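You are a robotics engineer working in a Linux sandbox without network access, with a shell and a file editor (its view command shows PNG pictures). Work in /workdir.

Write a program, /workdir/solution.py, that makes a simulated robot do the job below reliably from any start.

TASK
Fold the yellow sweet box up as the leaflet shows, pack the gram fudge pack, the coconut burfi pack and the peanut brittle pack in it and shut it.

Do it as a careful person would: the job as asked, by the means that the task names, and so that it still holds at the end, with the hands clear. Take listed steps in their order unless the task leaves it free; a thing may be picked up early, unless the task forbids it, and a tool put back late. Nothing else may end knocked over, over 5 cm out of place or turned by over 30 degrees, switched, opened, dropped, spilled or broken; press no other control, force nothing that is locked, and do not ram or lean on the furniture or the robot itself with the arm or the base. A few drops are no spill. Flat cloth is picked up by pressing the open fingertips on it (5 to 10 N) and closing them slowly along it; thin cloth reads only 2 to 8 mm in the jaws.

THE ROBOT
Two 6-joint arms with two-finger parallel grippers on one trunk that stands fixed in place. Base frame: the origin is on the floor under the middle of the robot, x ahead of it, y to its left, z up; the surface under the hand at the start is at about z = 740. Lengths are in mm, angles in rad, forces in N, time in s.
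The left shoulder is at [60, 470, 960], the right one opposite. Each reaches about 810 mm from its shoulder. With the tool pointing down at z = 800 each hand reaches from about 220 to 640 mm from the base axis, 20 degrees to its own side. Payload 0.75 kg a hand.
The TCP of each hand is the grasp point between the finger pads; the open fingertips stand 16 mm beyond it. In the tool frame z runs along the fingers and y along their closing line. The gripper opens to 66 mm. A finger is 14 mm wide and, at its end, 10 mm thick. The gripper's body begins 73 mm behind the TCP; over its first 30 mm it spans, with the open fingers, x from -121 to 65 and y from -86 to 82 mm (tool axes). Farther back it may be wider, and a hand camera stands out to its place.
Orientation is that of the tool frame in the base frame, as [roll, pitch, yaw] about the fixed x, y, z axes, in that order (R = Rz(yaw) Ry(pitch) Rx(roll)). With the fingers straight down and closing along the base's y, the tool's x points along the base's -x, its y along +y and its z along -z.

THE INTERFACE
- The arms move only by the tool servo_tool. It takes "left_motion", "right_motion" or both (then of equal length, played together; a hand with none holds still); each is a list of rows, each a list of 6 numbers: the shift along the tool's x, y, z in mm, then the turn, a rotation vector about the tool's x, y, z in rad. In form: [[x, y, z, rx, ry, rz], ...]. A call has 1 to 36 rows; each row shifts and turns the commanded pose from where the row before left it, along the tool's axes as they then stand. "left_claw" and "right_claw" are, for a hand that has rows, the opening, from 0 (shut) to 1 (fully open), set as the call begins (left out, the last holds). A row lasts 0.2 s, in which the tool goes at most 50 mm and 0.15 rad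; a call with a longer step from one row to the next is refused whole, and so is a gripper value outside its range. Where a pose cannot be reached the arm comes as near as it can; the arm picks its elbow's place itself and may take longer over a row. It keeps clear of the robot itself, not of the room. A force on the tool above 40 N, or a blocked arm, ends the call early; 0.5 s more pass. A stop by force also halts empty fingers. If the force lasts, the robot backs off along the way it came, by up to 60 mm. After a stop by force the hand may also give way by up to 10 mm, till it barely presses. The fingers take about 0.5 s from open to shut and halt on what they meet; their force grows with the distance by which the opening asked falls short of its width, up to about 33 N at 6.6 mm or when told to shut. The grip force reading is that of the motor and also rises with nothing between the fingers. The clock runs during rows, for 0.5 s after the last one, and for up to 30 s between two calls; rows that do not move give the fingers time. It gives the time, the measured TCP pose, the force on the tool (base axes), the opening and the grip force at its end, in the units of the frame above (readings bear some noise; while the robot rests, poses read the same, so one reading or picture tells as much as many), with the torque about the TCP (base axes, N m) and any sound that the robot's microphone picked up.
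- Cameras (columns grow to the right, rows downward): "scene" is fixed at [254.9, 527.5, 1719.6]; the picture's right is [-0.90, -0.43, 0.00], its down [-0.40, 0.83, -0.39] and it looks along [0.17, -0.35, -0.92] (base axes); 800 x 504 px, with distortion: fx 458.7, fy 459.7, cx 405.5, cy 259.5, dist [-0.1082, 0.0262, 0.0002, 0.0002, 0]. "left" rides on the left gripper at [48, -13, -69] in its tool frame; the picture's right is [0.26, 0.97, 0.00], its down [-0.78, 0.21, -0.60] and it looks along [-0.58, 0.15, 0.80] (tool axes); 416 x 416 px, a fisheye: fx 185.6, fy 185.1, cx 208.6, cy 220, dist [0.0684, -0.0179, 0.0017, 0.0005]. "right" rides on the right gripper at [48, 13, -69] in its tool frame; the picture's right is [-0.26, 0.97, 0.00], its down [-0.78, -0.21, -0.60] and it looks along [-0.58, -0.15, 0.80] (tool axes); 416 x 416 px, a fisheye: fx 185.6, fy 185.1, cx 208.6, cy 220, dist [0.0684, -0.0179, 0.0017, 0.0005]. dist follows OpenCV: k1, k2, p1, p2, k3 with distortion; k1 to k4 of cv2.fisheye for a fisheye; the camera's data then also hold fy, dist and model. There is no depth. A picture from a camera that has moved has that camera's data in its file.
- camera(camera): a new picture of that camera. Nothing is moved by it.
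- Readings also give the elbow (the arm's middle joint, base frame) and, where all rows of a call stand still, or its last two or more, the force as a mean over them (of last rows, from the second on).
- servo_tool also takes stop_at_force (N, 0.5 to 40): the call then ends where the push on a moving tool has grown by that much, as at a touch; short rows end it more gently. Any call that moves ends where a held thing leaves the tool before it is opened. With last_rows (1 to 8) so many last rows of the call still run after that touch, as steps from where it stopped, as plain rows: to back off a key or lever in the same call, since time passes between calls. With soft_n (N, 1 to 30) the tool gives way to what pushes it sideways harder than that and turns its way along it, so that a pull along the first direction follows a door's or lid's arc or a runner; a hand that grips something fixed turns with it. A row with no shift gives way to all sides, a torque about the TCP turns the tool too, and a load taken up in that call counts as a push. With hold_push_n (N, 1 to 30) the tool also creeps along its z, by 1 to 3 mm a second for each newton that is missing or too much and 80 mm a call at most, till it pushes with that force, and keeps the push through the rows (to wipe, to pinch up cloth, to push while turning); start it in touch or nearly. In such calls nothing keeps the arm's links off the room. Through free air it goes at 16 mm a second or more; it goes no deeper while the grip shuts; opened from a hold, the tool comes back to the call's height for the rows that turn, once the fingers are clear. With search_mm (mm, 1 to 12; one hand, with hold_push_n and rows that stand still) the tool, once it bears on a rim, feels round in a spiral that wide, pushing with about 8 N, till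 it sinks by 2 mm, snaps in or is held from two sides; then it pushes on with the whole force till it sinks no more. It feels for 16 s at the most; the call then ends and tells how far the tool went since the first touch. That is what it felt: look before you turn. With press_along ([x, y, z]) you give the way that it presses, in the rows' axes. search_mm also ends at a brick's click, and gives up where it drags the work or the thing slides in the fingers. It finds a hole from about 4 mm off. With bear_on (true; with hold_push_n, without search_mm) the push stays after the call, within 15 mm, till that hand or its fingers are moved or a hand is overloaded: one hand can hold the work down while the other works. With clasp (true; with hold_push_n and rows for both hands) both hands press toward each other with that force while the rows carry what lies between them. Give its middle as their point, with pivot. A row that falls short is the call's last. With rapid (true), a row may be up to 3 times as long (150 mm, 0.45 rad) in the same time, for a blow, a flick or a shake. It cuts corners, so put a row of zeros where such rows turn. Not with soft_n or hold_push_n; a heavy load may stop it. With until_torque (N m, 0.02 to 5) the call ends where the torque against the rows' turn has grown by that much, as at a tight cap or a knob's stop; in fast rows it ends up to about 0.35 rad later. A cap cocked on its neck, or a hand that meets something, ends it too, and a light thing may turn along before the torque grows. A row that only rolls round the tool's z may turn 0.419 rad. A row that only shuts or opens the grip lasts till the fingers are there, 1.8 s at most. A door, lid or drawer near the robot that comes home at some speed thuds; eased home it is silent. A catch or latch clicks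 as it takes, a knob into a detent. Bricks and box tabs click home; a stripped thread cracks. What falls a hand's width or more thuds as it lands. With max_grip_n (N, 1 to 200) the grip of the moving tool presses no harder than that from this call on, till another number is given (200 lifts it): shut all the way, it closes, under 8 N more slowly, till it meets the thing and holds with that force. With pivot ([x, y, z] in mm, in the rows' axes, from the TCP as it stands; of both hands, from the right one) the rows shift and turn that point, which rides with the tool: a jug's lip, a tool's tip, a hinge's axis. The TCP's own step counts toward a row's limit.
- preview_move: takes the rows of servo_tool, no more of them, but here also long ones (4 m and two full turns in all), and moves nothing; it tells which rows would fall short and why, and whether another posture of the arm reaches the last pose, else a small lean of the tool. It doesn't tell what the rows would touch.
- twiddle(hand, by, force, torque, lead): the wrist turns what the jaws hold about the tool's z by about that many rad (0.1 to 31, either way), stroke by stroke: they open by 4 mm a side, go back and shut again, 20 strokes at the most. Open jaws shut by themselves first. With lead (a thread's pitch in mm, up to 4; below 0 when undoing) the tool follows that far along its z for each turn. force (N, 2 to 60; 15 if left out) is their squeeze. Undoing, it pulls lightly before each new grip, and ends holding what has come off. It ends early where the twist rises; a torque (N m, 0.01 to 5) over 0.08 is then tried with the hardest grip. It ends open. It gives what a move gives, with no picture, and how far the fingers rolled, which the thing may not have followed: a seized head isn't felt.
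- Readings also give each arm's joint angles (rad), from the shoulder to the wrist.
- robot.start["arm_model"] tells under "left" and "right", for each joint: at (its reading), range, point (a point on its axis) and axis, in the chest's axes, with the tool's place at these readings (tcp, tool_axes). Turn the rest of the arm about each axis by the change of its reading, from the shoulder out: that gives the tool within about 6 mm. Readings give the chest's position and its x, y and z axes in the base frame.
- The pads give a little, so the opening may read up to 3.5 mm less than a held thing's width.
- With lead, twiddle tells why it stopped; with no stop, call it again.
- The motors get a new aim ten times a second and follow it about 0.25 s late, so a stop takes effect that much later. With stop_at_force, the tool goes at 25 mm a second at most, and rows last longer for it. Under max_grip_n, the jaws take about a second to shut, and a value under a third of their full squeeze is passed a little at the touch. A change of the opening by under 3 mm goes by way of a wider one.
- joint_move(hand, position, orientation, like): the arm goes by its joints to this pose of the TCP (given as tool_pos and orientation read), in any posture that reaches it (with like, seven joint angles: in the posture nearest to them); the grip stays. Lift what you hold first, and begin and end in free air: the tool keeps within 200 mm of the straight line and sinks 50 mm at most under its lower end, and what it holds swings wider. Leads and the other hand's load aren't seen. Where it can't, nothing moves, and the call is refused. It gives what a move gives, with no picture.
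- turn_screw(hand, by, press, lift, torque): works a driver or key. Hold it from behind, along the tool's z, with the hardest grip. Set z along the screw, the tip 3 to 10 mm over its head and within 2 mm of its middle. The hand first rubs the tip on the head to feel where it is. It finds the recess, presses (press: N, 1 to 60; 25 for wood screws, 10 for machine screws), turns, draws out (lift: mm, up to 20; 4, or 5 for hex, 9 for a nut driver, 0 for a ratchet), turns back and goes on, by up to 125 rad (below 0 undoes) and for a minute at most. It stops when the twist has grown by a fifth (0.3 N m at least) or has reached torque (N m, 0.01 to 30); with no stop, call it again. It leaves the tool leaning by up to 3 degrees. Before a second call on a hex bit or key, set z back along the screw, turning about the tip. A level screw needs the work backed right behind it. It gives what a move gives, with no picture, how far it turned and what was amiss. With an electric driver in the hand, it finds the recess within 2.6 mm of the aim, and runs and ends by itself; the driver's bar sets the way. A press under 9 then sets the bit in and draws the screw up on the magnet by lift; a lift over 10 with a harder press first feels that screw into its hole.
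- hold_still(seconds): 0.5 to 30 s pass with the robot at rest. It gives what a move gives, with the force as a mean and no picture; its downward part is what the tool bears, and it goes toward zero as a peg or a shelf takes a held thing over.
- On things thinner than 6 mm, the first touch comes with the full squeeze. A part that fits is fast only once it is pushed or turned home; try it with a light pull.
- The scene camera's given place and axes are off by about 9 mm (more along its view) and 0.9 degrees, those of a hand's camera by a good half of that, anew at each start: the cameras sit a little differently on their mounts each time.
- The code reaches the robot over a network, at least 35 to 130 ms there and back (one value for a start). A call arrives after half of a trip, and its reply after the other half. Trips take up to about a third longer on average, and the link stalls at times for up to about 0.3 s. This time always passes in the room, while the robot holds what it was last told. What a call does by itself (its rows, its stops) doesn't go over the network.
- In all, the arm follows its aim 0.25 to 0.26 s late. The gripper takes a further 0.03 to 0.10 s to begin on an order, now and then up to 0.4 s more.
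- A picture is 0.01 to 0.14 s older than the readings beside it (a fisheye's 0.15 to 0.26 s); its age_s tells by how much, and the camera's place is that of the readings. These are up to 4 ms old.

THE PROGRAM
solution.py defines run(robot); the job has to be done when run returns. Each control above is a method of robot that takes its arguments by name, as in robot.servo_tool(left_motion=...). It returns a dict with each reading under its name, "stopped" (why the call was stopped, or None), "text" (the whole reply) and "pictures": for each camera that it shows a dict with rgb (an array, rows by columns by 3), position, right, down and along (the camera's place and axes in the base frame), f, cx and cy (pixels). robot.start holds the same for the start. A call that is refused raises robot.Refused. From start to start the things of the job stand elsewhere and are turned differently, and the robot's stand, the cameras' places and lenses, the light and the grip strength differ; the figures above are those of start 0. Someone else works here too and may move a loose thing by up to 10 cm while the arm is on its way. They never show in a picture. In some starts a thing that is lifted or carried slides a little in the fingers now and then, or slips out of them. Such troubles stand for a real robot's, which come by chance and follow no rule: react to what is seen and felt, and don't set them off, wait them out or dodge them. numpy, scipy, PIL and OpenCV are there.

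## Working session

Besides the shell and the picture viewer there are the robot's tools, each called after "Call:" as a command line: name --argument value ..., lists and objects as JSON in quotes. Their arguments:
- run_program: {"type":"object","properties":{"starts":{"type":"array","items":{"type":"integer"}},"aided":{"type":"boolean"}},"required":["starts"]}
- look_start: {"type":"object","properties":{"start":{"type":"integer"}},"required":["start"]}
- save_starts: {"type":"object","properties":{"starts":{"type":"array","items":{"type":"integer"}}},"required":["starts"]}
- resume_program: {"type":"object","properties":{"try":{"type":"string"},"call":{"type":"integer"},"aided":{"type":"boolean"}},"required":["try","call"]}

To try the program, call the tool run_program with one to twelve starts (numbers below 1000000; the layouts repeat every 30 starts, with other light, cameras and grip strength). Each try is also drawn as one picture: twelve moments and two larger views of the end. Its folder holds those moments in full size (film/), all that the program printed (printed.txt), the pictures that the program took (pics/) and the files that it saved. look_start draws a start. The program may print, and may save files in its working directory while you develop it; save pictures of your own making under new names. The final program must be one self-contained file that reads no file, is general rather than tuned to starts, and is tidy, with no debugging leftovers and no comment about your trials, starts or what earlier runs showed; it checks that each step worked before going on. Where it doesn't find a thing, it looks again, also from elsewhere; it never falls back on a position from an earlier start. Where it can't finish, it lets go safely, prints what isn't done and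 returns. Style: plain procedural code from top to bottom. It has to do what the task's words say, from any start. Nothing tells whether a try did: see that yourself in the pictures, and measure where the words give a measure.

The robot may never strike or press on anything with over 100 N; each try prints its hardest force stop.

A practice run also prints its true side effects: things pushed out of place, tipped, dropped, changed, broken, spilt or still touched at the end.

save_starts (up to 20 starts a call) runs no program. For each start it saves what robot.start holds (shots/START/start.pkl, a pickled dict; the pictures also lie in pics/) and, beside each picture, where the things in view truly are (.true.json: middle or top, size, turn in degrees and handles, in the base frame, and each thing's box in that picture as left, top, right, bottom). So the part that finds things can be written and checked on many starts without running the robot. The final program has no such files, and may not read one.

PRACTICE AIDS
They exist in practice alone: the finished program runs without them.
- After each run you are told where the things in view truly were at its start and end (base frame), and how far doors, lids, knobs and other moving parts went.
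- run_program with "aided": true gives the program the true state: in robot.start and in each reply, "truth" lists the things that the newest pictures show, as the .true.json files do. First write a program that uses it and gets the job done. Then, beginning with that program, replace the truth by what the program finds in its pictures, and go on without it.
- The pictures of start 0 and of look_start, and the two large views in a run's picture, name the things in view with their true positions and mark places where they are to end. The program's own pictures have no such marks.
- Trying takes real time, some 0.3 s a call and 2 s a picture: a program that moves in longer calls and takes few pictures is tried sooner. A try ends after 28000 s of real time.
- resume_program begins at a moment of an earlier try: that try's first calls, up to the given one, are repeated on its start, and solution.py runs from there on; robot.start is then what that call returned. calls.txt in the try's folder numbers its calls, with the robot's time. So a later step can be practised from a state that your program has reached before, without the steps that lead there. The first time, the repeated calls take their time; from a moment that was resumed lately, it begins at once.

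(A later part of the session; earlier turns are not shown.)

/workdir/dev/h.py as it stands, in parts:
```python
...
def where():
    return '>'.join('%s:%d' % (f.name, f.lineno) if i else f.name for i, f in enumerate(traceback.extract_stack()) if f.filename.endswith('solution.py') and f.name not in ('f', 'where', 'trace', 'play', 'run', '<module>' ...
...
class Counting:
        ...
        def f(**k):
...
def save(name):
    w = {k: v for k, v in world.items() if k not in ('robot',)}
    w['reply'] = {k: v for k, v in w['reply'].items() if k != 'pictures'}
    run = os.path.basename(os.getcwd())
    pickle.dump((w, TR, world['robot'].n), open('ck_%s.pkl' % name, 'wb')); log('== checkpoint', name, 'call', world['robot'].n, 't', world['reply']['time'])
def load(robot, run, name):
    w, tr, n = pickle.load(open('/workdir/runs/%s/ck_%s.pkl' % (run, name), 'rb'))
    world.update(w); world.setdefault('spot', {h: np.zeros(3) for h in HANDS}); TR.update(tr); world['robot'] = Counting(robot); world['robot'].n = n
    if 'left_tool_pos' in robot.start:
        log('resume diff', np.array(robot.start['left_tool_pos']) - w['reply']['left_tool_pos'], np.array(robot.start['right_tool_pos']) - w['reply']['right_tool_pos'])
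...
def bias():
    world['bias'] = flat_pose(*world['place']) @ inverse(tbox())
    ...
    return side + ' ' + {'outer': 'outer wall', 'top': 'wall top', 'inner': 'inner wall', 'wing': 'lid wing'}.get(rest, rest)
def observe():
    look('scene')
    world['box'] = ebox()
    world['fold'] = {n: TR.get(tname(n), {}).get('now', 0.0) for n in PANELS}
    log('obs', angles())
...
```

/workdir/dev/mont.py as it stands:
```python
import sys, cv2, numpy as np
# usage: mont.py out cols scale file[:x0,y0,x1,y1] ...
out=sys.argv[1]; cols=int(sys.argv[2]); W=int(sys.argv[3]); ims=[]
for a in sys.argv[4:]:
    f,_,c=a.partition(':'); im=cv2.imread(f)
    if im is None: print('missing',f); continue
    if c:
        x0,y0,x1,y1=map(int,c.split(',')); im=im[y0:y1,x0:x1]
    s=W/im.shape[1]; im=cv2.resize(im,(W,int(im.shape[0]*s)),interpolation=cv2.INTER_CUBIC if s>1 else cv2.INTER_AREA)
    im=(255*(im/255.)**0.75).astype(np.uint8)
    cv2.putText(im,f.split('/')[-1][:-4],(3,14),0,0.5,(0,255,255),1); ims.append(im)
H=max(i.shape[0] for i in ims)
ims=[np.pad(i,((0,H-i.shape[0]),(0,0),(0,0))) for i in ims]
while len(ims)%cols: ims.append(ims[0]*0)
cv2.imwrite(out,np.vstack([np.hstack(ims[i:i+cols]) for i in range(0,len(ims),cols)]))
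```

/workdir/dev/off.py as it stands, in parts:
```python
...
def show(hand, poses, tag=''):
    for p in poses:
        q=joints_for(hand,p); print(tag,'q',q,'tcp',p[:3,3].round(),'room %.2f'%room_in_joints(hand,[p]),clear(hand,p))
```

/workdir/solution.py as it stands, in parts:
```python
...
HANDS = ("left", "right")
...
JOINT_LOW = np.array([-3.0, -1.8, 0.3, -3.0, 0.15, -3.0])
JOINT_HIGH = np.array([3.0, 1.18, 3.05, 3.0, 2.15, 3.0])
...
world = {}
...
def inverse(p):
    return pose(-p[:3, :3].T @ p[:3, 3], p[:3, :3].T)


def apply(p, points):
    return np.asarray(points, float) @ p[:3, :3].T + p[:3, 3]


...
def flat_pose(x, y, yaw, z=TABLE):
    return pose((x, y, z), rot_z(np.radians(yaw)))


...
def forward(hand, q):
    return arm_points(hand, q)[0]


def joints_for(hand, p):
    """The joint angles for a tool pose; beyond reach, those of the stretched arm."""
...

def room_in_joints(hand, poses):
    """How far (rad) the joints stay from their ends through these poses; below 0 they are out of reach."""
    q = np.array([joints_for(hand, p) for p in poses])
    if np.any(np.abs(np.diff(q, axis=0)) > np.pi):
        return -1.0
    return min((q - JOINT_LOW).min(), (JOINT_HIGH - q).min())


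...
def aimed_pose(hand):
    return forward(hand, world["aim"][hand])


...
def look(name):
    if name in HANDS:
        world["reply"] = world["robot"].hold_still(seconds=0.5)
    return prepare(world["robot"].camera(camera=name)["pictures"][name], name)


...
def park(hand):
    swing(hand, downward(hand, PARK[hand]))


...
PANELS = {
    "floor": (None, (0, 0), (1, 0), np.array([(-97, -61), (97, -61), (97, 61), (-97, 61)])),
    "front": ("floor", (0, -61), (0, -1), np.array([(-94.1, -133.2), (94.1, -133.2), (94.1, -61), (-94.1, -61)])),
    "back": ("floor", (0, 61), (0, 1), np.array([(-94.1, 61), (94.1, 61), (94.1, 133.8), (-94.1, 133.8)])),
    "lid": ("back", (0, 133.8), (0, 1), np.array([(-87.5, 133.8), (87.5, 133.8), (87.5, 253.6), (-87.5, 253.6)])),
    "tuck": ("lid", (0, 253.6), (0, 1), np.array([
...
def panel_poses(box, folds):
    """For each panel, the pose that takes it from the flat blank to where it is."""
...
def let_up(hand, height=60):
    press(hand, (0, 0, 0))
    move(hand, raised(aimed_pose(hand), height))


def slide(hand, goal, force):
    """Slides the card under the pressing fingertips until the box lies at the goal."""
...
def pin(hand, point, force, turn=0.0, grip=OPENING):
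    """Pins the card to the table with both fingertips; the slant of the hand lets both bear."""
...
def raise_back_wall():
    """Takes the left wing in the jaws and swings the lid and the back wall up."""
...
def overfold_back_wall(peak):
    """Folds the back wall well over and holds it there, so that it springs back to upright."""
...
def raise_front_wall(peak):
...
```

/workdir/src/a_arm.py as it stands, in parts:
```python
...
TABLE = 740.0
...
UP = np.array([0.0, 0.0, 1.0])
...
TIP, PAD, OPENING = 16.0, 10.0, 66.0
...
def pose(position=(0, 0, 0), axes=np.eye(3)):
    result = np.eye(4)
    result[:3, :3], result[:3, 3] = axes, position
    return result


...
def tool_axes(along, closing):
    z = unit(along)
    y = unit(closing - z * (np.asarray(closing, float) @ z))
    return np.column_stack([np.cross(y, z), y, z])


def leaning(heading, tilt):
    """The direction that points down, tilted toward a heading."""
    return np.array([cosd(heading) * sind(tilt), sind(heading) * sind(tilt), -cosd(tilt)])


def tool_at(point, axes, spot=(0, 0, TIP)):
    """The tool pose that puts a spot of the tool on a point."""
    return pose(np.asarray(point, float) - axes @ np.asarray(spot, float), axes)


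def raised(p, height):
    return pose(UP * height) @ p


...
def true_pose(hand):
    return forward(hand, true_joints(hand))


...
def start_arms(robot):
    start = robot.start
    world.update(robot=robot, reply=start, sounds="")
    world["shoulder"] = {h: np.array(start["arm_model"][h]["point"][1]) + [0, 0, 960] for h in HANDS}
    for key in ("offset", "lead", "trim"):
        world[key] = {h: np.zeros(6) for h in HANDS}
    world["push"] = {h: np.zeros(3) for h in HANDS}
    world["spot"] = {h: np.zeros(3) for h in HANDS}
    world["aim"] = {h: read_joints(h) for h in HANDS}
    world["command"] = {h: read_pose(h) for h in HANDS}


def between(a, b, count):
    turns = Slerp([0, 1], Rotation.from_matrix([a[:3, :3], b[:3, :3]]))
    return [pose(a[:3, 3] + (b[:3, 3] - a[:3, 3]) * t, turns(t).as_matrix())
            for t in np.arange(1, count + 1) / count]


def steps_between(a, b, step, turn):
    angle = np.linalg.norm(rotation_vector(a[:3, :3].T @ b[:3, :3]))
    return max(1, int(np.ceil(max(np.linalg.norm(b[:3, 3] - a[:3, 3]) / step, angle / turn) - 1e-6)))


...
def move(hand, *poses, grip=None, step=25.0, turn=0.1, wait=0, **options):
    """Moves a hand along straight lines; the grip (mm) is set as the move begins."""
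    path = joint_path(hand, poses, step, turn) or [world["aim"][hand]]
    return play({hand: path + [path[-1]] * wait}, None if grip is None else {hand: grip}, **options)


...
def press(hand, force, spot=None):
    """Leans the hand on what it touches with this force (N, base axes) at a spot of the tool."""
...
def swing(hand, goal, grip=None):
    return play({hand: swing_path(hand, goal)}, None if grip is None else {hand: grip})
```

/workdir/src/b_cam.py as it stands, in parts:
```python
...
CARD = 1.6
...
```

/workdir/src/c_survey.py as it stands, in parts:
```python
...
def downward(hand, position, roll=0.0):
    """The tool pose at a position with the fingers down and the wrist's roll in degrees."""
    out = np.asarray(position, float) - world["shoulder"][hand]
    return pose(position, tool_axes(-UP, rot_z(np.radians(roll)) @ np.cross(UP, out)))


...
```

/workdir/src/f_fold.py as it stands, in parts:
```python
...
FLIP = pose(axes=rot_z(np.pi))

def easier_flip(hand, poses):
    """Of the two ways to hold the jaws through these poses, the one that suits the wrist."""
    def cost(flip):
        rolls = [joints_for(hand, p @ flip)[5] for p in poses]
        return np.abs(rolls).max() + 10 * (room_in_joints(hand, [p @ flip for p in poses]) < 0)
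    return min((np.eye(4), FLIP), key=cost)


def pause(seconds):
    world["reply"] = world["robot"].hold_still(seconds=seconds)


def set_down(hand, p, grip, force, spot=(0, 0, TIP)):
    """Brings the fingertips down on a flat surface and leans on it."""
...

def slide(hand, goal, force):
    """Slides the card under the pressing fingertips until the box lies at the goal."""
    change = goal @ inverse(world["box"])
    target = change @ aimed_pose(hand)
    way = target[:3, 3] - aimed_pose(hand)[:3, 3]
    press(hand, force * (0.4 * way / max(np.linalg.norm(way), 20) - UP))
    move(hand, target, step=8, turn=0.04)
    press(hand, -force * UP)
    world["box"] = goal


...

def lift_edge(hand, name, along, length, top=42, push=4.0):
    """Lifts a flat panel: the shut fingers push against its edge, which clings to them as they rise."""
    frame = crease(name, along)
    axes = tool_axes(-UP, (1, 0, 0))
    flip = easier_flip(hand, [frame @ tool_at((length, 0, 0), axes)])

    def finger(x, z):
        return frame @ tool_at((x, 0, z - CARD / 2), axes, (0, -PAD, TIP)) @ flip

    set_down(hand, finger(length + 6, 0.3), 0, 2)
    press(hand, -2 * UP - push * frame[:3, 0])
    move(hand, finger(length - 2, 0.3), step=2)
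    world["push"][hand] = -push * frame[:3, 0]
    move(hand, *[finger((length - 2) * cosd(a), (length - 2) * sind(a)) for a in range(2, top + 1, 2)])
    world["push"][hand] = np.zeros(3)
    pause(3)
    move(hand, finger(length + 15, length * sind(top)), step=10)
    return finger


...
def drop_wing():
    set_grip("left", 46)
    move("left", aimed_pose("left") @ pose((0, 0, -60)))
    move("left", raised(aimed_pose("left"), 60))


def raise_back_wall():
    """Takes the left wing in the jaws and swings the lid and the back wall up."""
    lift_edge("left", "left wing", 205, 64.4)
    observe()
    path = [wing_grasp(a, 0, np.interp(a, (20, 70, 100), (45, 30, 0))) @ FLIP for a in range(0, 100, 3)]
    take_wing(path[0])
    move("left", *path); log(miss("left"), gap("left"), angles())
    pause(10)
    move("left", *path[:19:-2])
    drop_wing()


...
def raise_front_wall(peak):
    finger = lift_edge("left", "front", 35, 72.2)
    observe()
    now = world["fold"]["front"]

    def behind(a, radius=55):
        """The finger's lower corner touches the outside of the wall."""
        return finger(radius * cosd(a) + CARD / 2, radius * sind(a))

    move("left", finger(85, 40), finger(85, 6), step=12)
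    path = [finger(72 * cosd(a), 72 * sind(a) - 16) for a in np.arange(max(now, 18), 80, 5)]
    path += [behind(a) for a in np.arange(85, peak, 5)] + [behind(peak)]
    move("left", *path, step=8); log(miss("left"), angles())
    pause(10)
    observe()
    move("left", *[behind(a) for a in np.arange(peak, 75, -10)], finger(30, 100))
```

Call:
resume_program --try "010_start0" --call 46 --aided true

```text
start 0: the program crashed; ended at 91 s after 7 calls; force stops 0; side effects: none; picture: runs/030_start0/film.png
truly, at the start (base frame, mm): yellow sweet box middle [347.0, 310.0, 741.0], turned -107.0 degrees; gram fudge pack middle [419.0, -28.0, 753.0], turned -109.0 degrees; yellow sweet box inside top [351.0, 309.0, 742.0], turned -107.0 degrees; coconut burfi pack middle [489.0, -54.0, 753.0], turned -114.0 degrees; peanut brittle pack middle [559.0, -81.0, 753.0], turned -110.0 degrees; yellow sweet box back wall middle [440.0, 282.0, 741.0], turned to -0.0 degrees (shut 90.0, open 0.0); yellow sweet box front wall middle [254.0, 338.0, 741.0], turned to 0.0 degrees (shut 90.0, open 0.0); yellow sweet box left outer wall middle [385.0, 438.0, 741.0], turned to -0.0 degrees (shut 90.0, open 0.0); yellow sweet box left back ear middle [474.0, 399.0, 741.0], turned to 0.0 degrees (shut 90.0, open 0.0); yellow sweet box left front ear middle [290.0, 454.0, 741.0], turned to -0.0 degrees (shut 90.0, open 0.0); yellow sweet box left wall top middle [397.0, 476.0, 741.0], turned to 0.0 degrees (shut 90.0, open 0.0); yellow sweet box right outer wall middle [309.0, 182.0, 741.0], turned to 0.0 degrees (shut 90.0, open 0.0); yellow sweet box right back ear middle [404.0, 166.0, 741.0], turned to 0.0 degrees (shut 90.0, open 0.0); yellow sweet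 box right front ear middle [220.0, 221.0, 741.0], turned to -0.0 degrees (shut 90.0, open 0.0); yellow sweet box left inner wall middle [408.0, 512.0, 741.0], turned to 0.0 degrees (shut 90.0, open 0.0); yellow sweet box lid middle [532.0, 255.0, 741.0], turned to -0.0 degrees (shut 90.0, open 0.0)
truly, at the end (base frame, mm): yellow sweet box middle [347.0, 310.0, 741.0], turned -107.0 degrees; gram fudge pack middle [419.0, -28.0, 753.0], turned -109.0 degrees; coconut burfi pack middle [489.0, -54.0, 753.0], turned -114.0 degrees; peanut brittle pack middle [559.0, -81.0, 753.0], turned -110.0 degrees; yellow sweet box lid middle [532.0, 255.0, 741.0], turned to -0.0 degrees (shut 90.0, open 0.0); yellow sweet box back wall middle [440.0, 282.0, 741.0], turned to -0.0 degrees (shut 90.0, open 0.0); yellow sweet box tuck flap middle [621.0, 228.0, 741.0], turned to -0.0 degrees (shut 90.0, open 0.0); yellow sweet box right lid wing middle [500.0, 145.0, 741.0], turned to 0.0 degrees (shut 90.0, open 0.0); yellow sweet box left lid wing middle [566.0, 364.0, 741.0], turned to 0.0 degrees (shut 90.0, open 0.0); yellow sweet box right back ear middle [404.0, 166.0, 741.0], turned to 0.0 degrees (shut 90.0, open 0.0); yellow sweet box left back ear middle [474.0, 399.0, 741.0], turned to 0.0 degrees (shut 90.0, open 0.0); yellow sweet box right outer wall middle [309.0, 182.0, 741.0], turned to 0.0 degrees (shut 90.0, open 0.0); yellow sweet box left outer wall middle [385.0, 438.0, 741.0], turned to -0.0 degrees (shut 90.0, open 0.0); sweet box leaflet middle [780.0, 220.0, 873.0], turned -90.0 degrees; yellow sweet box right wall top middle [297.0, 145.0, 741.0], turned to 0.0 degrees (shut 90.0, open 0.0); yellow sweet box left wall top middle [397.0, 476.0, 741.0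], turned to 0.0 degrees (shut 90.0, open 0.0)
truly, parts that move: yellow sweet box back wall turns from 90 (shut) to 0 (open) degrees: -0 at the start, -0 to -0 on the way, -0 at the end; yellow sweet box front wall turns from 90 (shut) to 0 (open) degrees: 0 at the start, 0 to 0 on the way, 0 at the end; yellow sweet box left outer wall turns from 90 (shut) to 0 (open) degrees: -0 at the start, -0 to -0 on the way, -0 at the end; yellow sweet box left back ear turns from 90 (shut) to 0 (open) degrees: 0 at the start, 0 to 0 on the way, 0 at the end; yellow sweet box left front ear turns from 90 (shut) to 0 (open) degrees: -0 at the start, -0 to -0 on the way, -0 at the end; yellow sweet box left wall top turns from 90 (shut) to 0 (open) degrees: 0 at the start, 0 to 0 on the way, 0 at the end; yellow sweet box right outer wall turns from 90 (shut) to 0 (open) degrees: 0 at the start, 0 to 0 on the way, 0 at the end; yellow sweet box right back ear turns from 90 (shut) to 0 (open) degrees: 0 at the start, 0 to 0 on the way, 0 at the end
Traceback (most recent call last):
  File "solution.py", line 890, in run
    pin('left', (0, 190), 12); slide('left', flat_pose(340, 320, -87), 12); let_up('left'); park('left'); observe()
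    ~~~^^^^^^^^^^^^^^^^^^^^^^
  File "solution.py", line 717, in pin
    set_down(hand, tool_at(point, axes, (7, 0, TIP)), grip, force, (7, 0, TIP))
    ~~~~~~~~^^^^^^^^^^^^^^^^^^^^^^^^^^^^^^^^^^^^^^^^^^^^^^^^^^^^^^^^^^^^^^^^^^^
  File "solution.py", line 690, in set_down
    move(hand, p, step=3)
    ~~~~^^^^^^^^^^^^^^^^^
  File "solution.py", line 274, in move
    path = joint_path(hand, poses, step, turn) or [world["aim"][hand]]
           ~~~~~~~~~~^^^^^^^^^^^^^^^^^^^^^^^^^
  File "solution.py", line 225, in joint_path
    raise Trouble(f"the {hand} arm cannot reach where it is needed")
<run_path>.Trouble: the left arm cannot reach where it is needed
```

```bash
cd /workdir; ./lastlog 300
```

```text
## /workdir/runs/030_start0
resume diff [-0.2  0.3  0.3] [-0.3  0.5  0.2]
obs  | box [347.0, 310.0, 741.0] yaw -107.0 tilt 0
    move(hand, p, step=3)
    ~~~~^^^^^^^^^^^^^^^^^
  File "solution.py", line 274, in move
    path = joint_path(hand, poses, step, turn) or [world["aim"][hand]]
           ~~~~~~~~~~^^^^^^^^^^^^^^^^^^^^^^^^^
  File "solution.py", line 225, in joint_path
    raise Trouble(f"the {hand} arm cannot reach where it is needed")
<run_path>.Trouble: the left arm cannot reach where it is needed
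```

```bash
cd /workdir; cat > dev/dry.py <<'EOF'
"""dry run of solution.py: no robot, ideal tracking; observe(**expected) sets folds. usage: dry.py [x y yaw]"""
import sys, pickle, traceback, numpy as np
G={'__name__':'dry'}; exec(compile(open('/workdir/solution.py').read(),'solution.py','exec'),G)
globals().update({k:v for k,v in G.items() if k!='__name__'})
def grid(x,y,z): return np.array(np.meshgrid(x,y,z)).reshape(3,-1).T
def body(hand):
    sy=-13 if hand=='left' else 13
    return {'rail':grid([-20,20],np.linspace(-86,86,9),[-103,-73]),'fish':grid([40,65],[sy-20,sy,sy+20],[-105,-70]),'d405':grid([-121,-90,-60],[-25,0,25],[-130,-100,-75]),'motor':grid([-30,30],[-35,35],[-230,-200,-160,-120])}
def panel_dist(P):
    out={}
    for name,T in panel_poses(world['box'],world['fold']).items():
        c=PANELS[name][3]; L=apply(inverse(T),P)
        d=np.array([max(0,-cv2.pointPolygonTest(c.astype(np.float32),(float(x),float(y)),True)) for x,y in L[:,:2]])
        out[name]=np.hypot(d,L[:,2]).min()
    k=min(out,key=out.get); return out[k],k
def play(paths,grips=None,**k):
    for h,path in paths.items():
        worst={}
        for q in path[::2]+[path[-1]]:
            p=forward(h,q); o=[x for x in HANDS if x!=h][0]; O=apply(aimed_pose(o),np.vstack(list(body(o).values())))
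            for n,v in body(h).items():
                P=apply(p,v); z=(P[:,2]-np.where(P[:,0]<190,833,740)).min()
                d,pn=panel_dist(P); oo=np.linalg.norm(P[:,None]-O,axis=2).min()
                for key,val,lim in ((n+'/ground',z,15),(n+'/'+pn,d,12),(n+'/other',oo,30)):
                    if val<lim: worst[key]=min(worst.get(key,99),round(float(val)))
        q=np.array(path); room=min((q-JOINT_LOW).min(),(JOINT_HIGH-q).min())
        if worst or room<0.08: print(h,G['where']().replace('>move','')[-60:],'room %.2f'%room,worst)
        world['aim'][h]=path[-1]
    return True
def observe(**k): world['fold'].update({n.replace('_',' '):v for n,v in k.items()})
def load(robot,run,name):
    w,tr,n=pickle.load(open('/workdir/runs/%s/ck_%s.pkl'%(run,name),'rb')); world.update(w); world.setdefault('spot',{h:np.zeros(3) for h in HANDS})
    if 'box' not in world: world['box']=flat_pose(*world['place']); world['fold']={k:0.0 for k in PANELS}
    if len(sys.argv)>3: world['box']=flat_pose(*map(float,sys.argv[1:4]))
nop=lambda *a,**k:0
G.update(play=play,observe=observe,load=load,settle=nop,press=nop,pause=nop,look=nop,bias=nop,log=nop,angles=nop,miss=nop,save=nop,report=nop,btip=nop,etip=nop,snap=nop,true_pose=aimed_pose)
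oj=G['room_in_joints']
try: G['run'](None); print('dry ok')
except G['Trouble'] as e:
    tb=e.__traceback__; names=[]
    while tb: f=tb.tb_frame; names.append('%s:%d'%(f.f_code.co_name,tb.tb_lineno)); tb=tb.tb_next
    print('TROUBLE',e,names[1:]); L=f.f_locals
    way=L.get('way') or [L.get('goal')]
    for p in way[::max(1,len(way)//6)]+[way[-1]]: print(np.round(joints_for(L['hand'],p),2),p[:3,3].round())
EOF
sed -i 's/^def observe():/def observe(**expected):/' dev/h.py
cat > dev/e17.py <<'EOF'
def run(robot):
    load(robot, '010_start0', 'cal'); look('scene'); bias(); observe()
    pin('left', (0, 190), 12); slide('left', flat_pose(340, 320, -87), 12); let_up('left'); park('left'); observe()
    pin('right', (225, 0), 15); observe()
    raise_back_wall(); observe(back=58, left_wing=14)
    slide('right', flat_pose(420, 320, -87), 15); observe()
    overfold_back_wall(150); observe(back=87, lid=-20, left_wing=-8)
    raise_front_wall(150); park('left'); observe(front=87)
    save('walls')
EOF
./b dev/e17.py; python3 dev/dry.py
```

```text
left pin:717>set_down:688:275 room 0.01 {}
TROUBLE the left arm cannot reach where it is needed ['run:890', 'pin:717', 'set_down:690', 'move:274', 'joint_path:225']
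[ 0.4  0.6  1.8 -0.   0.2  0. ] [526. 258. 765.]
[ 0.4  0.6  1.8  0.   0.2 -0. ] [526. 258. 762.]
[ 0.4  0.6  1.8  0.   0.1 -0. ] [526. 258. 759.]
[ 0.4  0.6  1.8  0.   0.1 -0. ] [526. 258. 759.]
```

```bash
cd /workdir; sed -i "s/pin('left', (0, 190), 12)/pin('left', (0, 190), 12, -70)/" dev/e17.py; ./b dev/e17.py; python3 dev/dry.py
```

```text
left raise_back_wall:766:275 room 0.06 {}
left raise_back_wall:768:275 room 0.06 {}
left overfold_back_wall:779:275 room 0.07 {}
left overfold_back_wall:782:275 room 0.07 {}
left raise_front_wall:787>lift_edge:729>set_down:687>swing:320 room 0.21 {'rail/lid': 2, 'd405/tuck': 1, 'motor/tuck': 1}
left raise_front_wall:787>lift_edge:729>set_down:688:275 room 0.33 {'rail/ground': 2}
left raise_front_wall:787>lift_edge:729>set_down:690:275 room 0.31 {'rail/ground': -4}
left raise_front_wall:787>lift_edge:731:275 room 0.31 {'rail/ground': -4}
left raise_front_wall:795:275 room 0.32 {'rail/ground': 2}
left raise_front_wall:798:275 room 0.33 {'rail/ground': 2, 'd405/other': 10}
left raise_front_wall:801:275 room 0.58 {'d405/other': 10}
dry ok
```

```bash
cd /workdir; python3 - <<'EOF'
s=open('/workdir/src/f_fold.py').read()
s=s.replace('''def lift_edge(hand, name, along, length, top=42, push=4.0):''','''def stand_by():
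    """The left hand waits over the box's left front corner."""
    swing("left", downward("left", (world["box"][0, 3] - 80, world["box"][1, 3] + 170, TABLE + 220), -20))


def lift_edge(hand, name, along, length, flip, top=42, push=4.0):''')
s=s.replace('''    flip = easier_flip(hand, [frame @ tool_at((length, 0, 0), axes)])
''','')
s=s.replace('lift_edge("left", "left wing", 205, 64.4)','lift_edge("left", "left wing", 205, 64.4, FLIP)')
s=s.replace('lift_edge("left", "front", 35, 72.2)','lift_edge("left", "front", 35, 72.2, FLIP)')
s=s.replace('''    move("left", raised(aimed_pose("left"), 60))
''','''    move("left", raised(aimed_pose("left"), 60))
    stand_by()
''')
s=s.replace("finger(30, 100))","finger(30, 100))\n    stand_by()")
open('/workdir/src/f_fold.py','w').write(s)
EOF
sed -i "s/420, 320/435, 320/; s/raise_front_wall(150); park('left')/raise_front_wall(150)/" dev/e17.py; ./b dev/e17.py; python3 dev/dry.py
```

```text
TROUBLE the left arm cannot reach where it is needed ['run:898', 'raise_back_wall:767', 'lift_edge:733', 'set_down:687', 'swing:320', 'swing_path:312']
[-0.1  0.6  1.5 -0.   1.   3.1] [536. 498. 816.]
[-0.1  0.6  1.5 -0.   1.   3.1] [536. 498. 816.]
```

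```bash
cd /workdir; python3 - <<'EOF'
s=open('/workdir/src/f_fold.py').read()
old=s[s.index('def easier_flip'):s.index('def pause')]
new='''def flip_toward(p, direction):
    """Of the two ways to hold the jaws, the one with the hand's bulky side toward a direction of the box."""
    return FLIP if p[:3, 0] @ world["box"][:3, :3] @ direction > 0 else np.eye(4)


'''
s=s.replace(old,new)
s=s.replace("length, flip, top=42","length, bulk, top=42").replace('''    axes = tool_axes(-UP, (1, 0, 0))

''','''    axes = tool_axes(-UP, (1, 0, 0))
    flip = flip_toward(frame @ pose(axes=axes), bulk)

''')
s=s.replace("64.4, FLIP)","64.4, (0, 1, 0))").replace("72.2, FLIP)","72.2, (-1, 0, 0))")
open('/workdir/src/f_fold.py','w').write(s)
EOF
./b dev/e17.py; python3 dev/dry.py
```

```text
left raise_back_wall:769:275 room 0.06 {}
left raise_back_wall:771:275 room 0.06 {}
right slide:702:275 room 0.06 {}
left overfold_back_wall:786>drop_wing:759:275 room 0.07 {}
dry ok
```

Call:
resume_program --try "010_start0" --call 46 --aided true

```text
start 0: the program ran to its end; ended at 115 s after 21 calls; force stops 0; side effects: sweet box right inner is still touched; picture: runs/031_start0/film.png
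truly, at the start (base frame, mm): yellow sweet box middle [347.0, 310.0, 741.0], turned -107.0 degrees; gram fudge pack middle [419.0, -28.0, 753.0], turned -109.0 degrees; yellow sweet box inside top [351.0, 309.0, 742.0], turned -107.0 degrees; coconut burfi pack middle [489.0, -54.0, 753.0], turned -114.0 degrees; peanut brittle pack middle [559.0, -81.0, 753.0], turned -110.0 degrees; yellow sweet box back wall middle [440.0, 282.0, 741.0], turned to -0.0 degrees (shut 90.0, open 0.0); yellow sweet box front wall middle [254.0, 338.0, 741.0], turned to 0.0 degrees (shut 90.0, open 0.0); yellow sweet box left outer wall middle [385.0, 438.0, 741.0], turned to -0.0 degrees (shut 90.0, open 0.0); yellow sweet box left back ear middle [474.0, 399.0, 741.0], turned to 0.0 degrees (shut 90.0, open 0.0); yellow sweet box left front ear middle [290.0, 454.0, 741.0], turned to -0.0 degrees (shut 90.0, open 0.0); yellow sweet box left wall top middle [397.0, 476.0, 741.0], turned to 0.0 degrees (shut 90.0, open 0.0); yellow sweet box right outer wall middle [309.0, 182.0, 741.0], turned to 0.0 degrees (shut 90.0, open 0.0); yellow sweet box right back ear middle [404.0, 166.0, 741.0], turned to 0.0 degrees (shut 90.0, open 0.0); yellow sweet box right front ear middle [220.0, 221.0, 741.0], turned to -0.0 degrees (shut 90.0, open 0.0); yellow sweet box left inner wall middle [408.0, 512.0, 741.0], turned to 0.0 degrees (shut 90.0, open 0.0); yellow sweet box lid middle [532.0, 255.0, 741.0], turned to -0.0 degrees (shut 90.0, open 0.0)
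truly, at the end (base frame, mm): yellow sweet box middle [347.0, 374.0, 741.0], turned -105.0 degrees; gram fudge pack middle [419.0, -28.0, 753.0], turned -109.0 degrees; yellow sweet box inside top [351.0, 373.0, 743.0], turned -105.0 degrees; coconut burfi pack middle [489.0, -54.0, 753.0], turned -114.0 degrees; peanut brittle pack middle [559.0, -81.0, 753.0], turned -110.0 degrees; yellow sweet box right inner wall middle [292.0, 170.0, 741.0], turned to 0.1 degrees (shut 90.0, open 0.0); yellow sweet box right wall top middle [302.0, 207.0, 741.0], turned to -0.1 degrees (shut 90.0, open 0.0); yellow sweet box right outer wall middle [312.0, 245.0, 741.0], turned to -0.0 degrees (shut 90.0, open 0.0); yellow sweet box right front ear middle [223.0, 281.0, 741.0], turned to 0.1 degrees (shut 90.0, open 0.0); yellow sweet box right back ear middle [408.0, 231.0, 741.0], turned to 0.5 degrees (shut 90.0, open 0.0); yellow sweet box right lid wing middle [505.0, 212.0, 742.0], turned to 1.0 degrees (shut 90.0, open 0.0); yellow sweet box front wall middle [253.0, 399.0, 741.0], turned to 0.0 degrees (shut 90.0, open 0.0); yellow sweet box back wall middle [441.0, 348.0, 741.0], turned to -0.0 degrees (shut 90.0, open 0.0); yellow sweet box left front ear middle [286.0, 516.0, 741.0], turned to 0.0 degrees (shut 90.0, open 0.0); yellow sweet box left inner wall middle [402.0, 578.0, 741.0], turned to 0.1 degrees (shut 90.0, open 0.0); small steel tray middle [489.0, -54.0, 744.0], turned -111.0 degrees
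truly, parts that move: yellow sweet box back wall turns from 90 (shut) to 0 (open) degrees: -0 at the start, -0.1 to -0 on the way, -0 at the end; yellow sweet box front wall turns from 90 (shut) to 0 (open) degrees: 0 at the start, 0 to 0 on the way, 0 at the end; yellow sweet box left outer wall turns from 90 (shut) to 0 (open) degrees: -0 at the start, -0 to -0 on the way, 0 at the end; yellow sweet box left back ear turns from 90 (shut) to 0 (open) degrees: 0 at the start, 0 to 0.4 on the way, 0.4 at the end; yellow sweet box left front ear turns from 90 (shut) to 0 (open) degrees: -0 at the start, -0 to -0 on the way, 0 at the end; yellow sweet box left wall top turns from 90 (shut) to 0 (open) degrees: 0 at the start, 0 to 0 on the way, -0 at the end; yellow sweet box right outer wall turns from 90 (shut) to 0 (open) degrees: 0 at the start, 0 to 0 on the way, -0 at the end; yellow sweet box right back ear turns from 90 (shut) to 0 (open) degrees: 0 at the start, 0 to 0.5 on the way, 0.5 at the end
```

```bash
cd /workdir; ./lastlog 300
```

```text
## /workdir/runs/031_start0
resume diff [-0.2  0.3  0.3] [-0.3  0.5  0.2]
obs  | box [347.0, 310.0, 741.0] yaw -107.0 tilt 0
obs rlw=1? | box [347.0, 374.0, 741.0] yaw -105.0 tilt 0
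  SHORT 67 ["row 2 (row 2: the arm would meet the robot's body; short by 6.0 mm and 0.017 rad)"] pin:714>set_down:688>press:290
```

```bash
cd /workdir; ./tr 46 70 | cut -c1-170; python3 dev/mont.py tmp/m.png 1 800 runs/031_start0/film/$(ls runs/031_start0/film | tail -1)
```

```text
49 l pin>set_down>swing 24 tip [5.7 191.9 69.6] miss [-0.2 0.6 4.5] F [0.7 -10.5 2.9] g 66.2 | box [347, 310, 741] yaw -107.0 tilt 0
50 l pin>set_down 3 tip [7.4 192.3 15.] miss [1.4 0.9 3.9] F [0.7 -4.3 3.8] g 66.2 | box [347, 310, 741] yaw -107.0 tilt 0
51 l pin>set_down>settle 1 tip [6.3 190.3 9.2] miss [0.3 -1. -1.9] F [0.7 -7.8 3.6] g 66.2 | box [347, 310, 741] yaw -107.0 tilt 0
52 l pin>set_down>settle 1 tip [4.3 190.9 10.6] miss [-1.6 -0.3 -0.5] F [0.4 5.3 -5.3] g 66.2 | box [347, 310, 741] yaw -107.0 tilt 0
53 l pin>set_down>settle 1 tip [5.9 191.5 11.6] miss [-0. 0.3 0.5] F [-1. 11.8 -5.9] g 66.2 | box [347, 310, 741] yaw -107.0 tilt 0
54 l pin>set_down 2 tip [7. 192.3 7.3] miss [1.1 1.1 2.2] F [0.9 -9.7 4.1] g 66.2 | box [347, 310, 741] yaw -107.0 tilt 0
55 l pin>set_down>press 5 tip [6.8 192.2 5.6] miss [0.3 0.8 0.7] F [5.3 6.7 18.9] g 65.8 | box [347, 311, 741] yaw -107.0 tilt 0
56 l slide>press 3 tip [4.9 192.7 4.9] miss [-22.3 -1. 0.4] F [11.2 5.2 24.5] g 66.0 tf=1 | box [351, 332, 741] yaw -107.0 tilt 0
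57 l slide 10 tip [-8.8 188.9 6.3] miss [-25.8 -2.3 1.7] F [5.5 8.3 11.4] g 66.0 rlw=1 | box [351, 385, 741] yaw -104.0 tilt 0
58 l slide>press 3 tip [-5.9 187.9 7.] miss [-9.5 -3.8 2.2] F [-1. -1.7 6.1] g 65.9 rlw=1 | box [348, 375, 741] yaw -105.0 tilt 0
59 l let_up>press 5 tip [4. 196.9 14.3] miss [1.1 4.1 9.1] F [0.8 -5. -0.8] g 66.0 rlw=1 | box [347, 374, 741] yaw -105.0 tilt 0
60 l let_up 3 tip [4.1 193.9 63.7] miss [1.1 1.4 -1.4] F [-0.6 -0.7 -6.] g 66.0 rlw=1 | box [347, 374, 741] yaw -105.0 tilt 0
61 l park>swing 18 tip [-232.9 -156.5 223.3] miss [-1.2 2.6 -0.7] F [-6.9 4.6 0.4] g 66.0 rlw=1? | box [347, 374, 741] yaw -105.0 tilt 0
63 r pin>set_down>swing 13 tip [223.3 1.4 68.6] miss [3.8 0.8 2.7] F [16.2 -2.3 2.2] g 65.7 rlw=1 | box [347, 374, 741] yaw -105.0 tilt 0
64 r pin>set_down 3 tip [221.2 1.5 16.6] miss [1.8 0.9 4.6] F [11.3 -0.6 3.2] g 65.7 rlw=1 | box [347, 374, 741] yaw -105.0 tilt 0
65 r pin>set_down>settle 1 tip [218.8 0.7 11.8] miss [-0.6 0.2 -0.1] F [18.6 -0.5 3.8] g 65.7 rlw=1 | box [347, 374, 741] yaw -105.0 tilt 0
66 r pin>set_down 2 tip [216.6 -0.1 7.4] miss [-2.8 -0.6 1.5] F [16.6 -0.8 4.7] g 65.7 rlw=1 | box [347, 374, 741] yaw -105.0 tilt 0
67 r pin>set_down>press 5 tip [217.3 0.1 6.5] miss [-2.2 -0.4 0.6] F [9.9 -0.3 6.1] g 65.7 rlw=1 | box [347, 374, 741] yaw -105.0 tilt 0
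```

View /workdir/tmp/m.png

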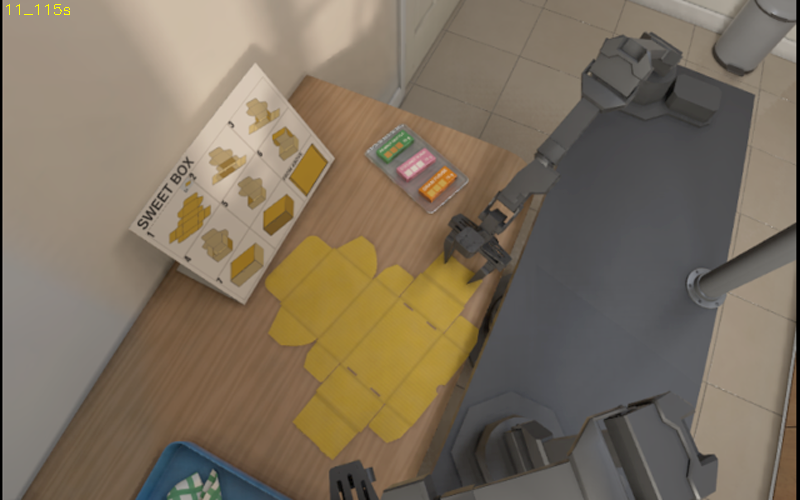

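```bash
cd /workdir
python3 - <<'EOF'
s=open('/workdir/src/f_fold.py').read()
old=s[s.index('def slide'):s.index('def stand_by')]
new='''def pressing_pose(hand, point):
    """How a hand presses on a point: the left upright, the right slanting as far as its reach needs."""
    out = np.asarray(point)[:2] - world["shoulder"][hand][:2]
    if hand == "left":
        return tool_at(point, downward(hand, point)[:3, :3])
    heading = np.degrees(np.arctan2(out[1], out[0])) + np.interp(point[0], (290, 360), (20, 0))
    tilt = np.interp(np.linalg.norm(out), (660, 745), (30, 45))
    return tool_at(point, tool_axes(leaning(heading, tilt), leaning(heading + 90, 90)), (7, 0, TIP))


def pin(hand, spot, force, grip=0.0):
    """Pins a spot of the flat card to the table."""
    world["pinned"][hand] = np.r_[spot, CARD]
    set_down(hand, pressing_pose(hand, apply(world["box"], world["pinned"][hand])), grip, force,
             (7 * (hand == "right"), 0, TIP))


def slide(hands, goal, force=7.0):
    """Slides the card under the pinning fingertips toward the goal."""
    def way(hand, boxes, lag=0):
        return [joints_for(hand, pressing_pose(hand, apply(box, world["pinned"][hand]) + lag)) for box in boxes]

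    def touched(hand):
        return apply(true_pose(hand), world["spot"][hand])

    boxes = between(world["box"], goal, steps_between(world["box"], goal, 8.0, 0.03))
    for hand in hands:
        shift = apply(goal, world["pinned"][hand]) - touched(hand)
        press(hand, force * (0.2 * shift / max(np.linalg.norm(shift), 40) - UP))
    play({hand: way(hand, boxes) for hand in hands})
    lags = {hand: (apply(goal, world["pinned"][hand]) - touched(hand)) * (1, 1, 0) for hand in hands}
    play({hand: way(hand, [goal] * 4, lags[hand]) for hand in hands})
    for hand in hands:
        world["push"][hand] = -force * UP
    play({hand: way(hand, [goal] * 3) for hand in hands})
    world["box"] = goal


'''
s=s.replace(old,new)
open('/workdir/src/f_fold.py','w').write(s)
s=open('/workdir/src/a_arm.py').read()
s=s.replace('world.update(robot=robot, reply=start, sounds="")','world.update(robot=robot, reply=start, sounds="", pinned={})')
open('/workdir/src/a_arm.py','w').write(s)
for f in ('dev/h.py','dev/dry.py'):
    s=open('/workdir/'+f).read()
    s=s.replace("world.update(w); ","world.update(w); world.setdefault('pinned', {}); ")
    open('/workdir/'+f,'w').write(s)
EOF
cat > dev/e17.py <<'EOF'
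def run(robot):
    load(robot, '010_start0', 'cal'); look('scene'); bias(); observe()
    pin('right', (215, 30), 7); pin('left', (0, 190), 7); slide(HANDS, flat_pose(340, 320, -87)); let_up('left'); let_up('right', 20); stand_by(); observe()
    pin('right', (225, 0), 18, OPENING); observe()
    raise_back_wall(); observe(back=58, left_wing=14)
    slide(['right'], flat_pose(435, 320, -87)); press('right', -18 * UP); observe()
    overfold_back_wall(150); observe(back=87, lid=-20, left_wing=-8)
    raise_front_wall(150); observe(front=87)
    save('walls')
EOF
./b dev/e17.py; python3 dev/dry.py
```

```text
left raise_back_wall:786:275 room 0.06 {}
left raise_back_wall:788:275 room 0.06 {}
right slide:727 room 0.07 {}
left overfold_back_wall:803>drop_wing:776:275 room 0.07 {}
dry ok
```

Call:
resume_program --try "010_start0" --call 46 --aided true

```text
start 0: the program crashed; ended at 199 s after 71 calls; force stops 0; side effects: sweet box right inner is still touched; picture: runs/032_start0/film.png
truly, at the start (base frame, mm): yellow sweet box middle [347.0, 310.0, 741.0], turned -107.0 degrees; gram fudge pack middle [419.0, -28.0, 753.0], turned -109.0 degrees; yellow sweet box inside top [351.0, 309.0, 742.0], turned -107.0 degrees; coconut burfi pack middle [489.0, -54.0, 753.0], turned -114.0 degrees; peanut brittle pack middle [559.0, -81.0, 753.0], turned -110.0 degrees; yellow sweet box back wall middle [440.0, 282.0, 741.0], turned to -0.0 degrees (shut 90.0, open 0.0); yellow sweet box front wall middle [254.0, 338.0, 741.0], turned to 0.0 degrees (shut 90.0, open 0.0); yellow sweet box left outer wall middle [385.0, 438.0, 741.0], turned to -0.0 degrees (shut 90.0, open 0.0); yellow sweet box left back ear middle [474.0, 399.0,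 741.0], turned to 0.0 degrees (shut 90.0, open 0.0); yellow sweet box left front ear middle [290.0, 454.0, 741.0], turned to -0.0 degrees (shut 90.0, open 0.0); yellow sweet box left wall top middle [397.0, 476.0, 741.0], turned to 0.0 degrees (shut 90.0, open 0.0); yellow sweet box right outer wall middle [309.0, 182.0, 741.0], turned to 0.0 degrees (shut 90.0, open 0.0); yellow sweet box right back ear middle [404.0, 166.0, 741.0], turned to 0.0 degrees (shut 90.0, open 0.0); yellow sweet box right front ear middle [220.0, 221.0, 741.0], turned to -0.0 degrees (shut 90.0, open 0.0); yellow sweet box left inner wall middle [408.0, 512.0, 741.0], turned to 0.0 degrees (shut 90.0, open 0.0); yellow sweet box lid middle [532.0, 255.0, 741.0], turned to -0.0 degrees (shut 90.0, open 0.0)
truly, at the end (base frame, mm): yellow sweet box middle [387.0, 328.0, 741.0], turned -79.0 degrees; gram fudge pack middle [419.0, -28.0, 753.0], turned -109.0 degrees; yellow sweet box inside top [390.0, 329.0, 743.0], turned -79.0 degrees; coconut burfi pack middle [489.0, -54.0, 753.0], turned -114.0 degrees; peanut brittle pack middle [559.0, -81.0, 753.0], turned -110.0 degrees; yellow sweet box right inner wall middle [426.0, 121.0, 741.0], turned to 0.2 degrees (shut 90.0, open 0.0); yellow sweet box left lid wing middle [523.0, 470.0, 830.0], turned to 16.8 degrees (shut 90.0, open 0.0); yellow sweet box right wall top middle [419.0, 159.0, 741.0], turned to -0.2 degrees (shut 90.0, open 0.0); yellow sweet box left back ear middle [451.0, 464.0, 763.0], turned to 0.1 degrees (shut 90.0, open 0.0); yellow sweet box right outer wall middle [411.0, 197.0, 741.0], turned to -0.0 degrees (shut 90.0, open 0.0); small steel tray middle [489.0, -54.0, 744.0], turned -111.0 degrees; yellow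 sweet box lid middle [549.0, 359.0, 823.0], turned to -0.9 degrees (shut 90.0, open 0.0); yellow sweet box right back ear middle [496.0, 225.0, 763.0], turned to 0.1 degrees (shut 90.0, open 0.0); yellow sweet box right front ear middle [315.0, 191.0, 742.0], turned to 0.8 degrees (shut 90.0, open 0.0); yellow sweet box back wall middle [475.0, 345.0, 764.0], turned to 38.7 degrees (shut 90.0, open 0.0); yellow sweet box tuck flap middle [621.0, 373.0, 880.0], turned to 0.1 degrees (shut 90.0, open 0.0)
truly, parts that move: yellow sweet box back wall turns from 90 (shut) to 0 (open) degrees: -0 at the start, -0 to 57.5 on the way, 38.7 at the end; yellow sweet box front wall turns from 90 (shut) to 0 (open) degrees: 0 at the start, 0 to 0 on the way, 0 at the end; yellow sweet box left outer wall turns from 90 (shut) to 0 (open) degrees: -0 at the start, -0 to 0.2 on the way, 0 at the end; yellow sweet box left back ear turns from 90 (shut) to 0 (open) degrees: 0 at the start, 0 to 0.1 on the way, 0.1 at the end; yellow sweet box left front ear turns from 90 (shut) to 0 (open) degrees: -0 at the start, -0 to 0.2 on the way, 0.2 at the end; yellow sweet box left wall top turns from 90 (shut) to 0 (open) degrees: 0 at the start, 0 to 0 on the way, 0 at the end; yellow sweet box right outer wall turns from 90 (shut) to 0 (open) degrees: 0 at the start, -0.6 to 1.1 on the way, -0 at the end; yellow sweet box right back ear turns from 90 (shut) to 0 (open) degrees: 0 at the start, 0 to 0.1 on the way, 0.1 at the end
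Traceback (most recent call last):
  File "solution.py", line 915, in run
    overfold_back_wall(150); observe(back=87, lid=-20, left_wing=-8)
    ~~~~~~~~~~~~~~~~~~^^^^^
  File "solution.py", line 799, in overfold_back_wall
    move("left", *there); log(miss("left"), gap("left"), angles())
    ~~~~^^^^^^^^^^^^^^^^
  File "solution.py", line 274, in move
    path = joint_path(hand, poses, step, turn) or [world["aim"][hand]]
           ~~~~~~~~~~^^^^^^^^^^^^^^^^^^^^^^^^^
  File "solution.py", line 225, in joint_path
    raise Trouble(f"the {hand} arm cannot reach where it is needed")
<run_path>.Trouble: the left arm cannot reach where it is needed
```

```bash
cd /workdir; ./lastlog 300
```

```text
## /workdir/runs/032_start0
resume diff [-0.2  0.3  0.3] [-0.3  0.5  0.2]
obs  | box [347.0, 310.0, 741.0] yaw -107.0 tilt 0
obs  | box [345.0, 322.0, 741.0] yaw -91.0 tilt 0
obs  | box [343.0, 318.0, 741.0] yaw -91.0 tilt 0
obs llw=30 | box [347.0, 314.0, 741.0] yaw -92.0 tilt 0
shut 1.4 [ 0.9 -1.2  0.5]
[2.8 1.1 1.2] 1.4 lid=8 rfe=1 | box [341.0, 315.0, 742.0] yaw -91.0 tilt 0
obs bw=56? llw=17? rfe=1 | box [342.0, 315.0, 741.0] yaw -91.0 tilt 0
obs bw=56? llw=17? rfe=1 | box [387.0, 329.0, 741.0] yaw -79.0 tilt 0
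shut 0.0 [-1.4  0.4 -0.7]
    move("left", *there); log(miss("left"), gap("left"), angles())
    ~~~~^^^^^^^^^^^^^^^^
  File "solution.py", line 274, in move
    path = joint_path(hand, poses, step, turn) or [world["aim"][hand]]
           ~~~~~~~~~~^^^^^^^^^^^^^^^^^^^^^^^^^
  File "solution.py", line 225, in joint_path
    raise Trouble(f"the {hand} arm cannot reach where it is needed")
<run_path>.Trouble: the left arm cannot reach where it is needed
```

```bash
cd /workdir; grep -n "slide" runs/032_start0/trace.txt | sed 's/  */ /g; s/\[ /[/g; s/ \]/]/g' | cut -c1-175
```

```text
13:61 l slide>press 2 tip [0.1 187.6 2.5] miss [2.1 -1.7 0.9] F [5. -5.9 15.4] g 0.0 | box [347.0, 308.0, 741.0] yaw -107.0 tilt 0
14:62 r slide>press 2 tip [209.5 29.4 5.8] miss [2.4 0.6 0.7] F [6.3 -4.9 11.6] g 0.0 | box [347.0, 308.0, 741.0] yaw -107.0 tilt 0
15:63 l slide 12 tip [-11.2 185.6 2.6] miss [-2.6 0.9 1.] F [5.9 11.9 2.5] g 0.0 | box [346.0, 322.0, 741.0] yaw -91.0 tilt 0
16:63 r slide 12 tip [214.6 41.2 5.6] miss [3.6 -0. 0.6] F [16.1 -12.6 11.9] g 0.0 | box [346.0, 322.0, 741.0] yaw -91.0 tilt 0
17:64 l slide 4 tip [-11.3 185.6 2.7] miss [-6.4 1.8 1.1] F [1.7 7. -0.5] g 0.0 | box [346.0, 323.0, 741.0] yaw -91.0 tilt 0
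18:64 r slide 4 tip [213.2 44.1 5.7] miss [4.9 2.8 0.7] F [12.2 -9.3 15.2] g 0.0 | box [346.0, 323.0, 741.0] yaw -91.0 tilt 0
19:65 l slide 3 tip [-9.1 184.7 3.] miss [-0.7 0. 1.4] F [-2. -6.3 0.1] g 0.0 | box [346.0, 322.0, 741.0] yaw -91.0 tilt 0
20:65 r slide 3 tip [214.1 42.3 5.9] miss [3.1 1.1 0.9] F [-17.9 9.6 0.3] g 0.0 | box [346.0, 322.0, 741.0] yaw -91.0 tilt 0
55:106 r slide>press 4 tip [223.5 8.2 6.5] miss [10.8 7.8 1.6] F [4. -2.7 1.9] g 65.8 bw=56? llw=17? rfe=1 | box [343.0, 315.0, 741.0] yaw -90.0 tilt 0
56:107 r slide 12 tip [243. 16.6 6.1] miss [2.7 -2.2 0.6] F [9.2 -14. 12.7] g 65.8 bw=56? llw=17? rfe=1 | box [385.0, 330.0, 741.0] yaw -79.0 tilt 0
57:108 r slide 4 tip [243.8 19.4 6.1] miss [4.9 1.5 0.6] F [11.5 -14.1 14.8] g 65.8 bw=56? llw=17? rfe=1 | box [388.0, 332.0, 741.0] yaw -79.0 tilt 0
58:109 r slide 3 tip [244.5 18.1 6.1] miss [4.6 1.2 0.7] F [-13.5 13.2 0.] g 65.8 bw=56? llw=17? rfe=1 | box [387.0, 330.0, 741.0] yaw -79.0 tilt 0
```

```bash
cd /workdir; ls runs/010_start0/pics | head -40 | tr '\n' ' '; python3 dev/mont.py tmp/m.png 3 416 $(ls runs/010_start0/pics/*left.png | sed -n '2p;4p;7p')
```

```text
000_left.json 000_left.png 000_right.json 000_right.png 000_scene.json 000_scene.png 002_scene.json 002_scene.png 006_left.json 006_left.png 009_left.json 009_left.png 013_left.json 013_left.png 017_left.json 017_left.png 021_left.json 021_left.png 025_left.json 025_left.png 028_left.json 028_left.png 032_left.json 032_left.png 037_right.json 037_right.png 040_right.json 040_right.png 044_right.json 044_right.png 048_right.json 048_right.png 051_right.json 051_right.png 055_right.json 055_right.png 
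```

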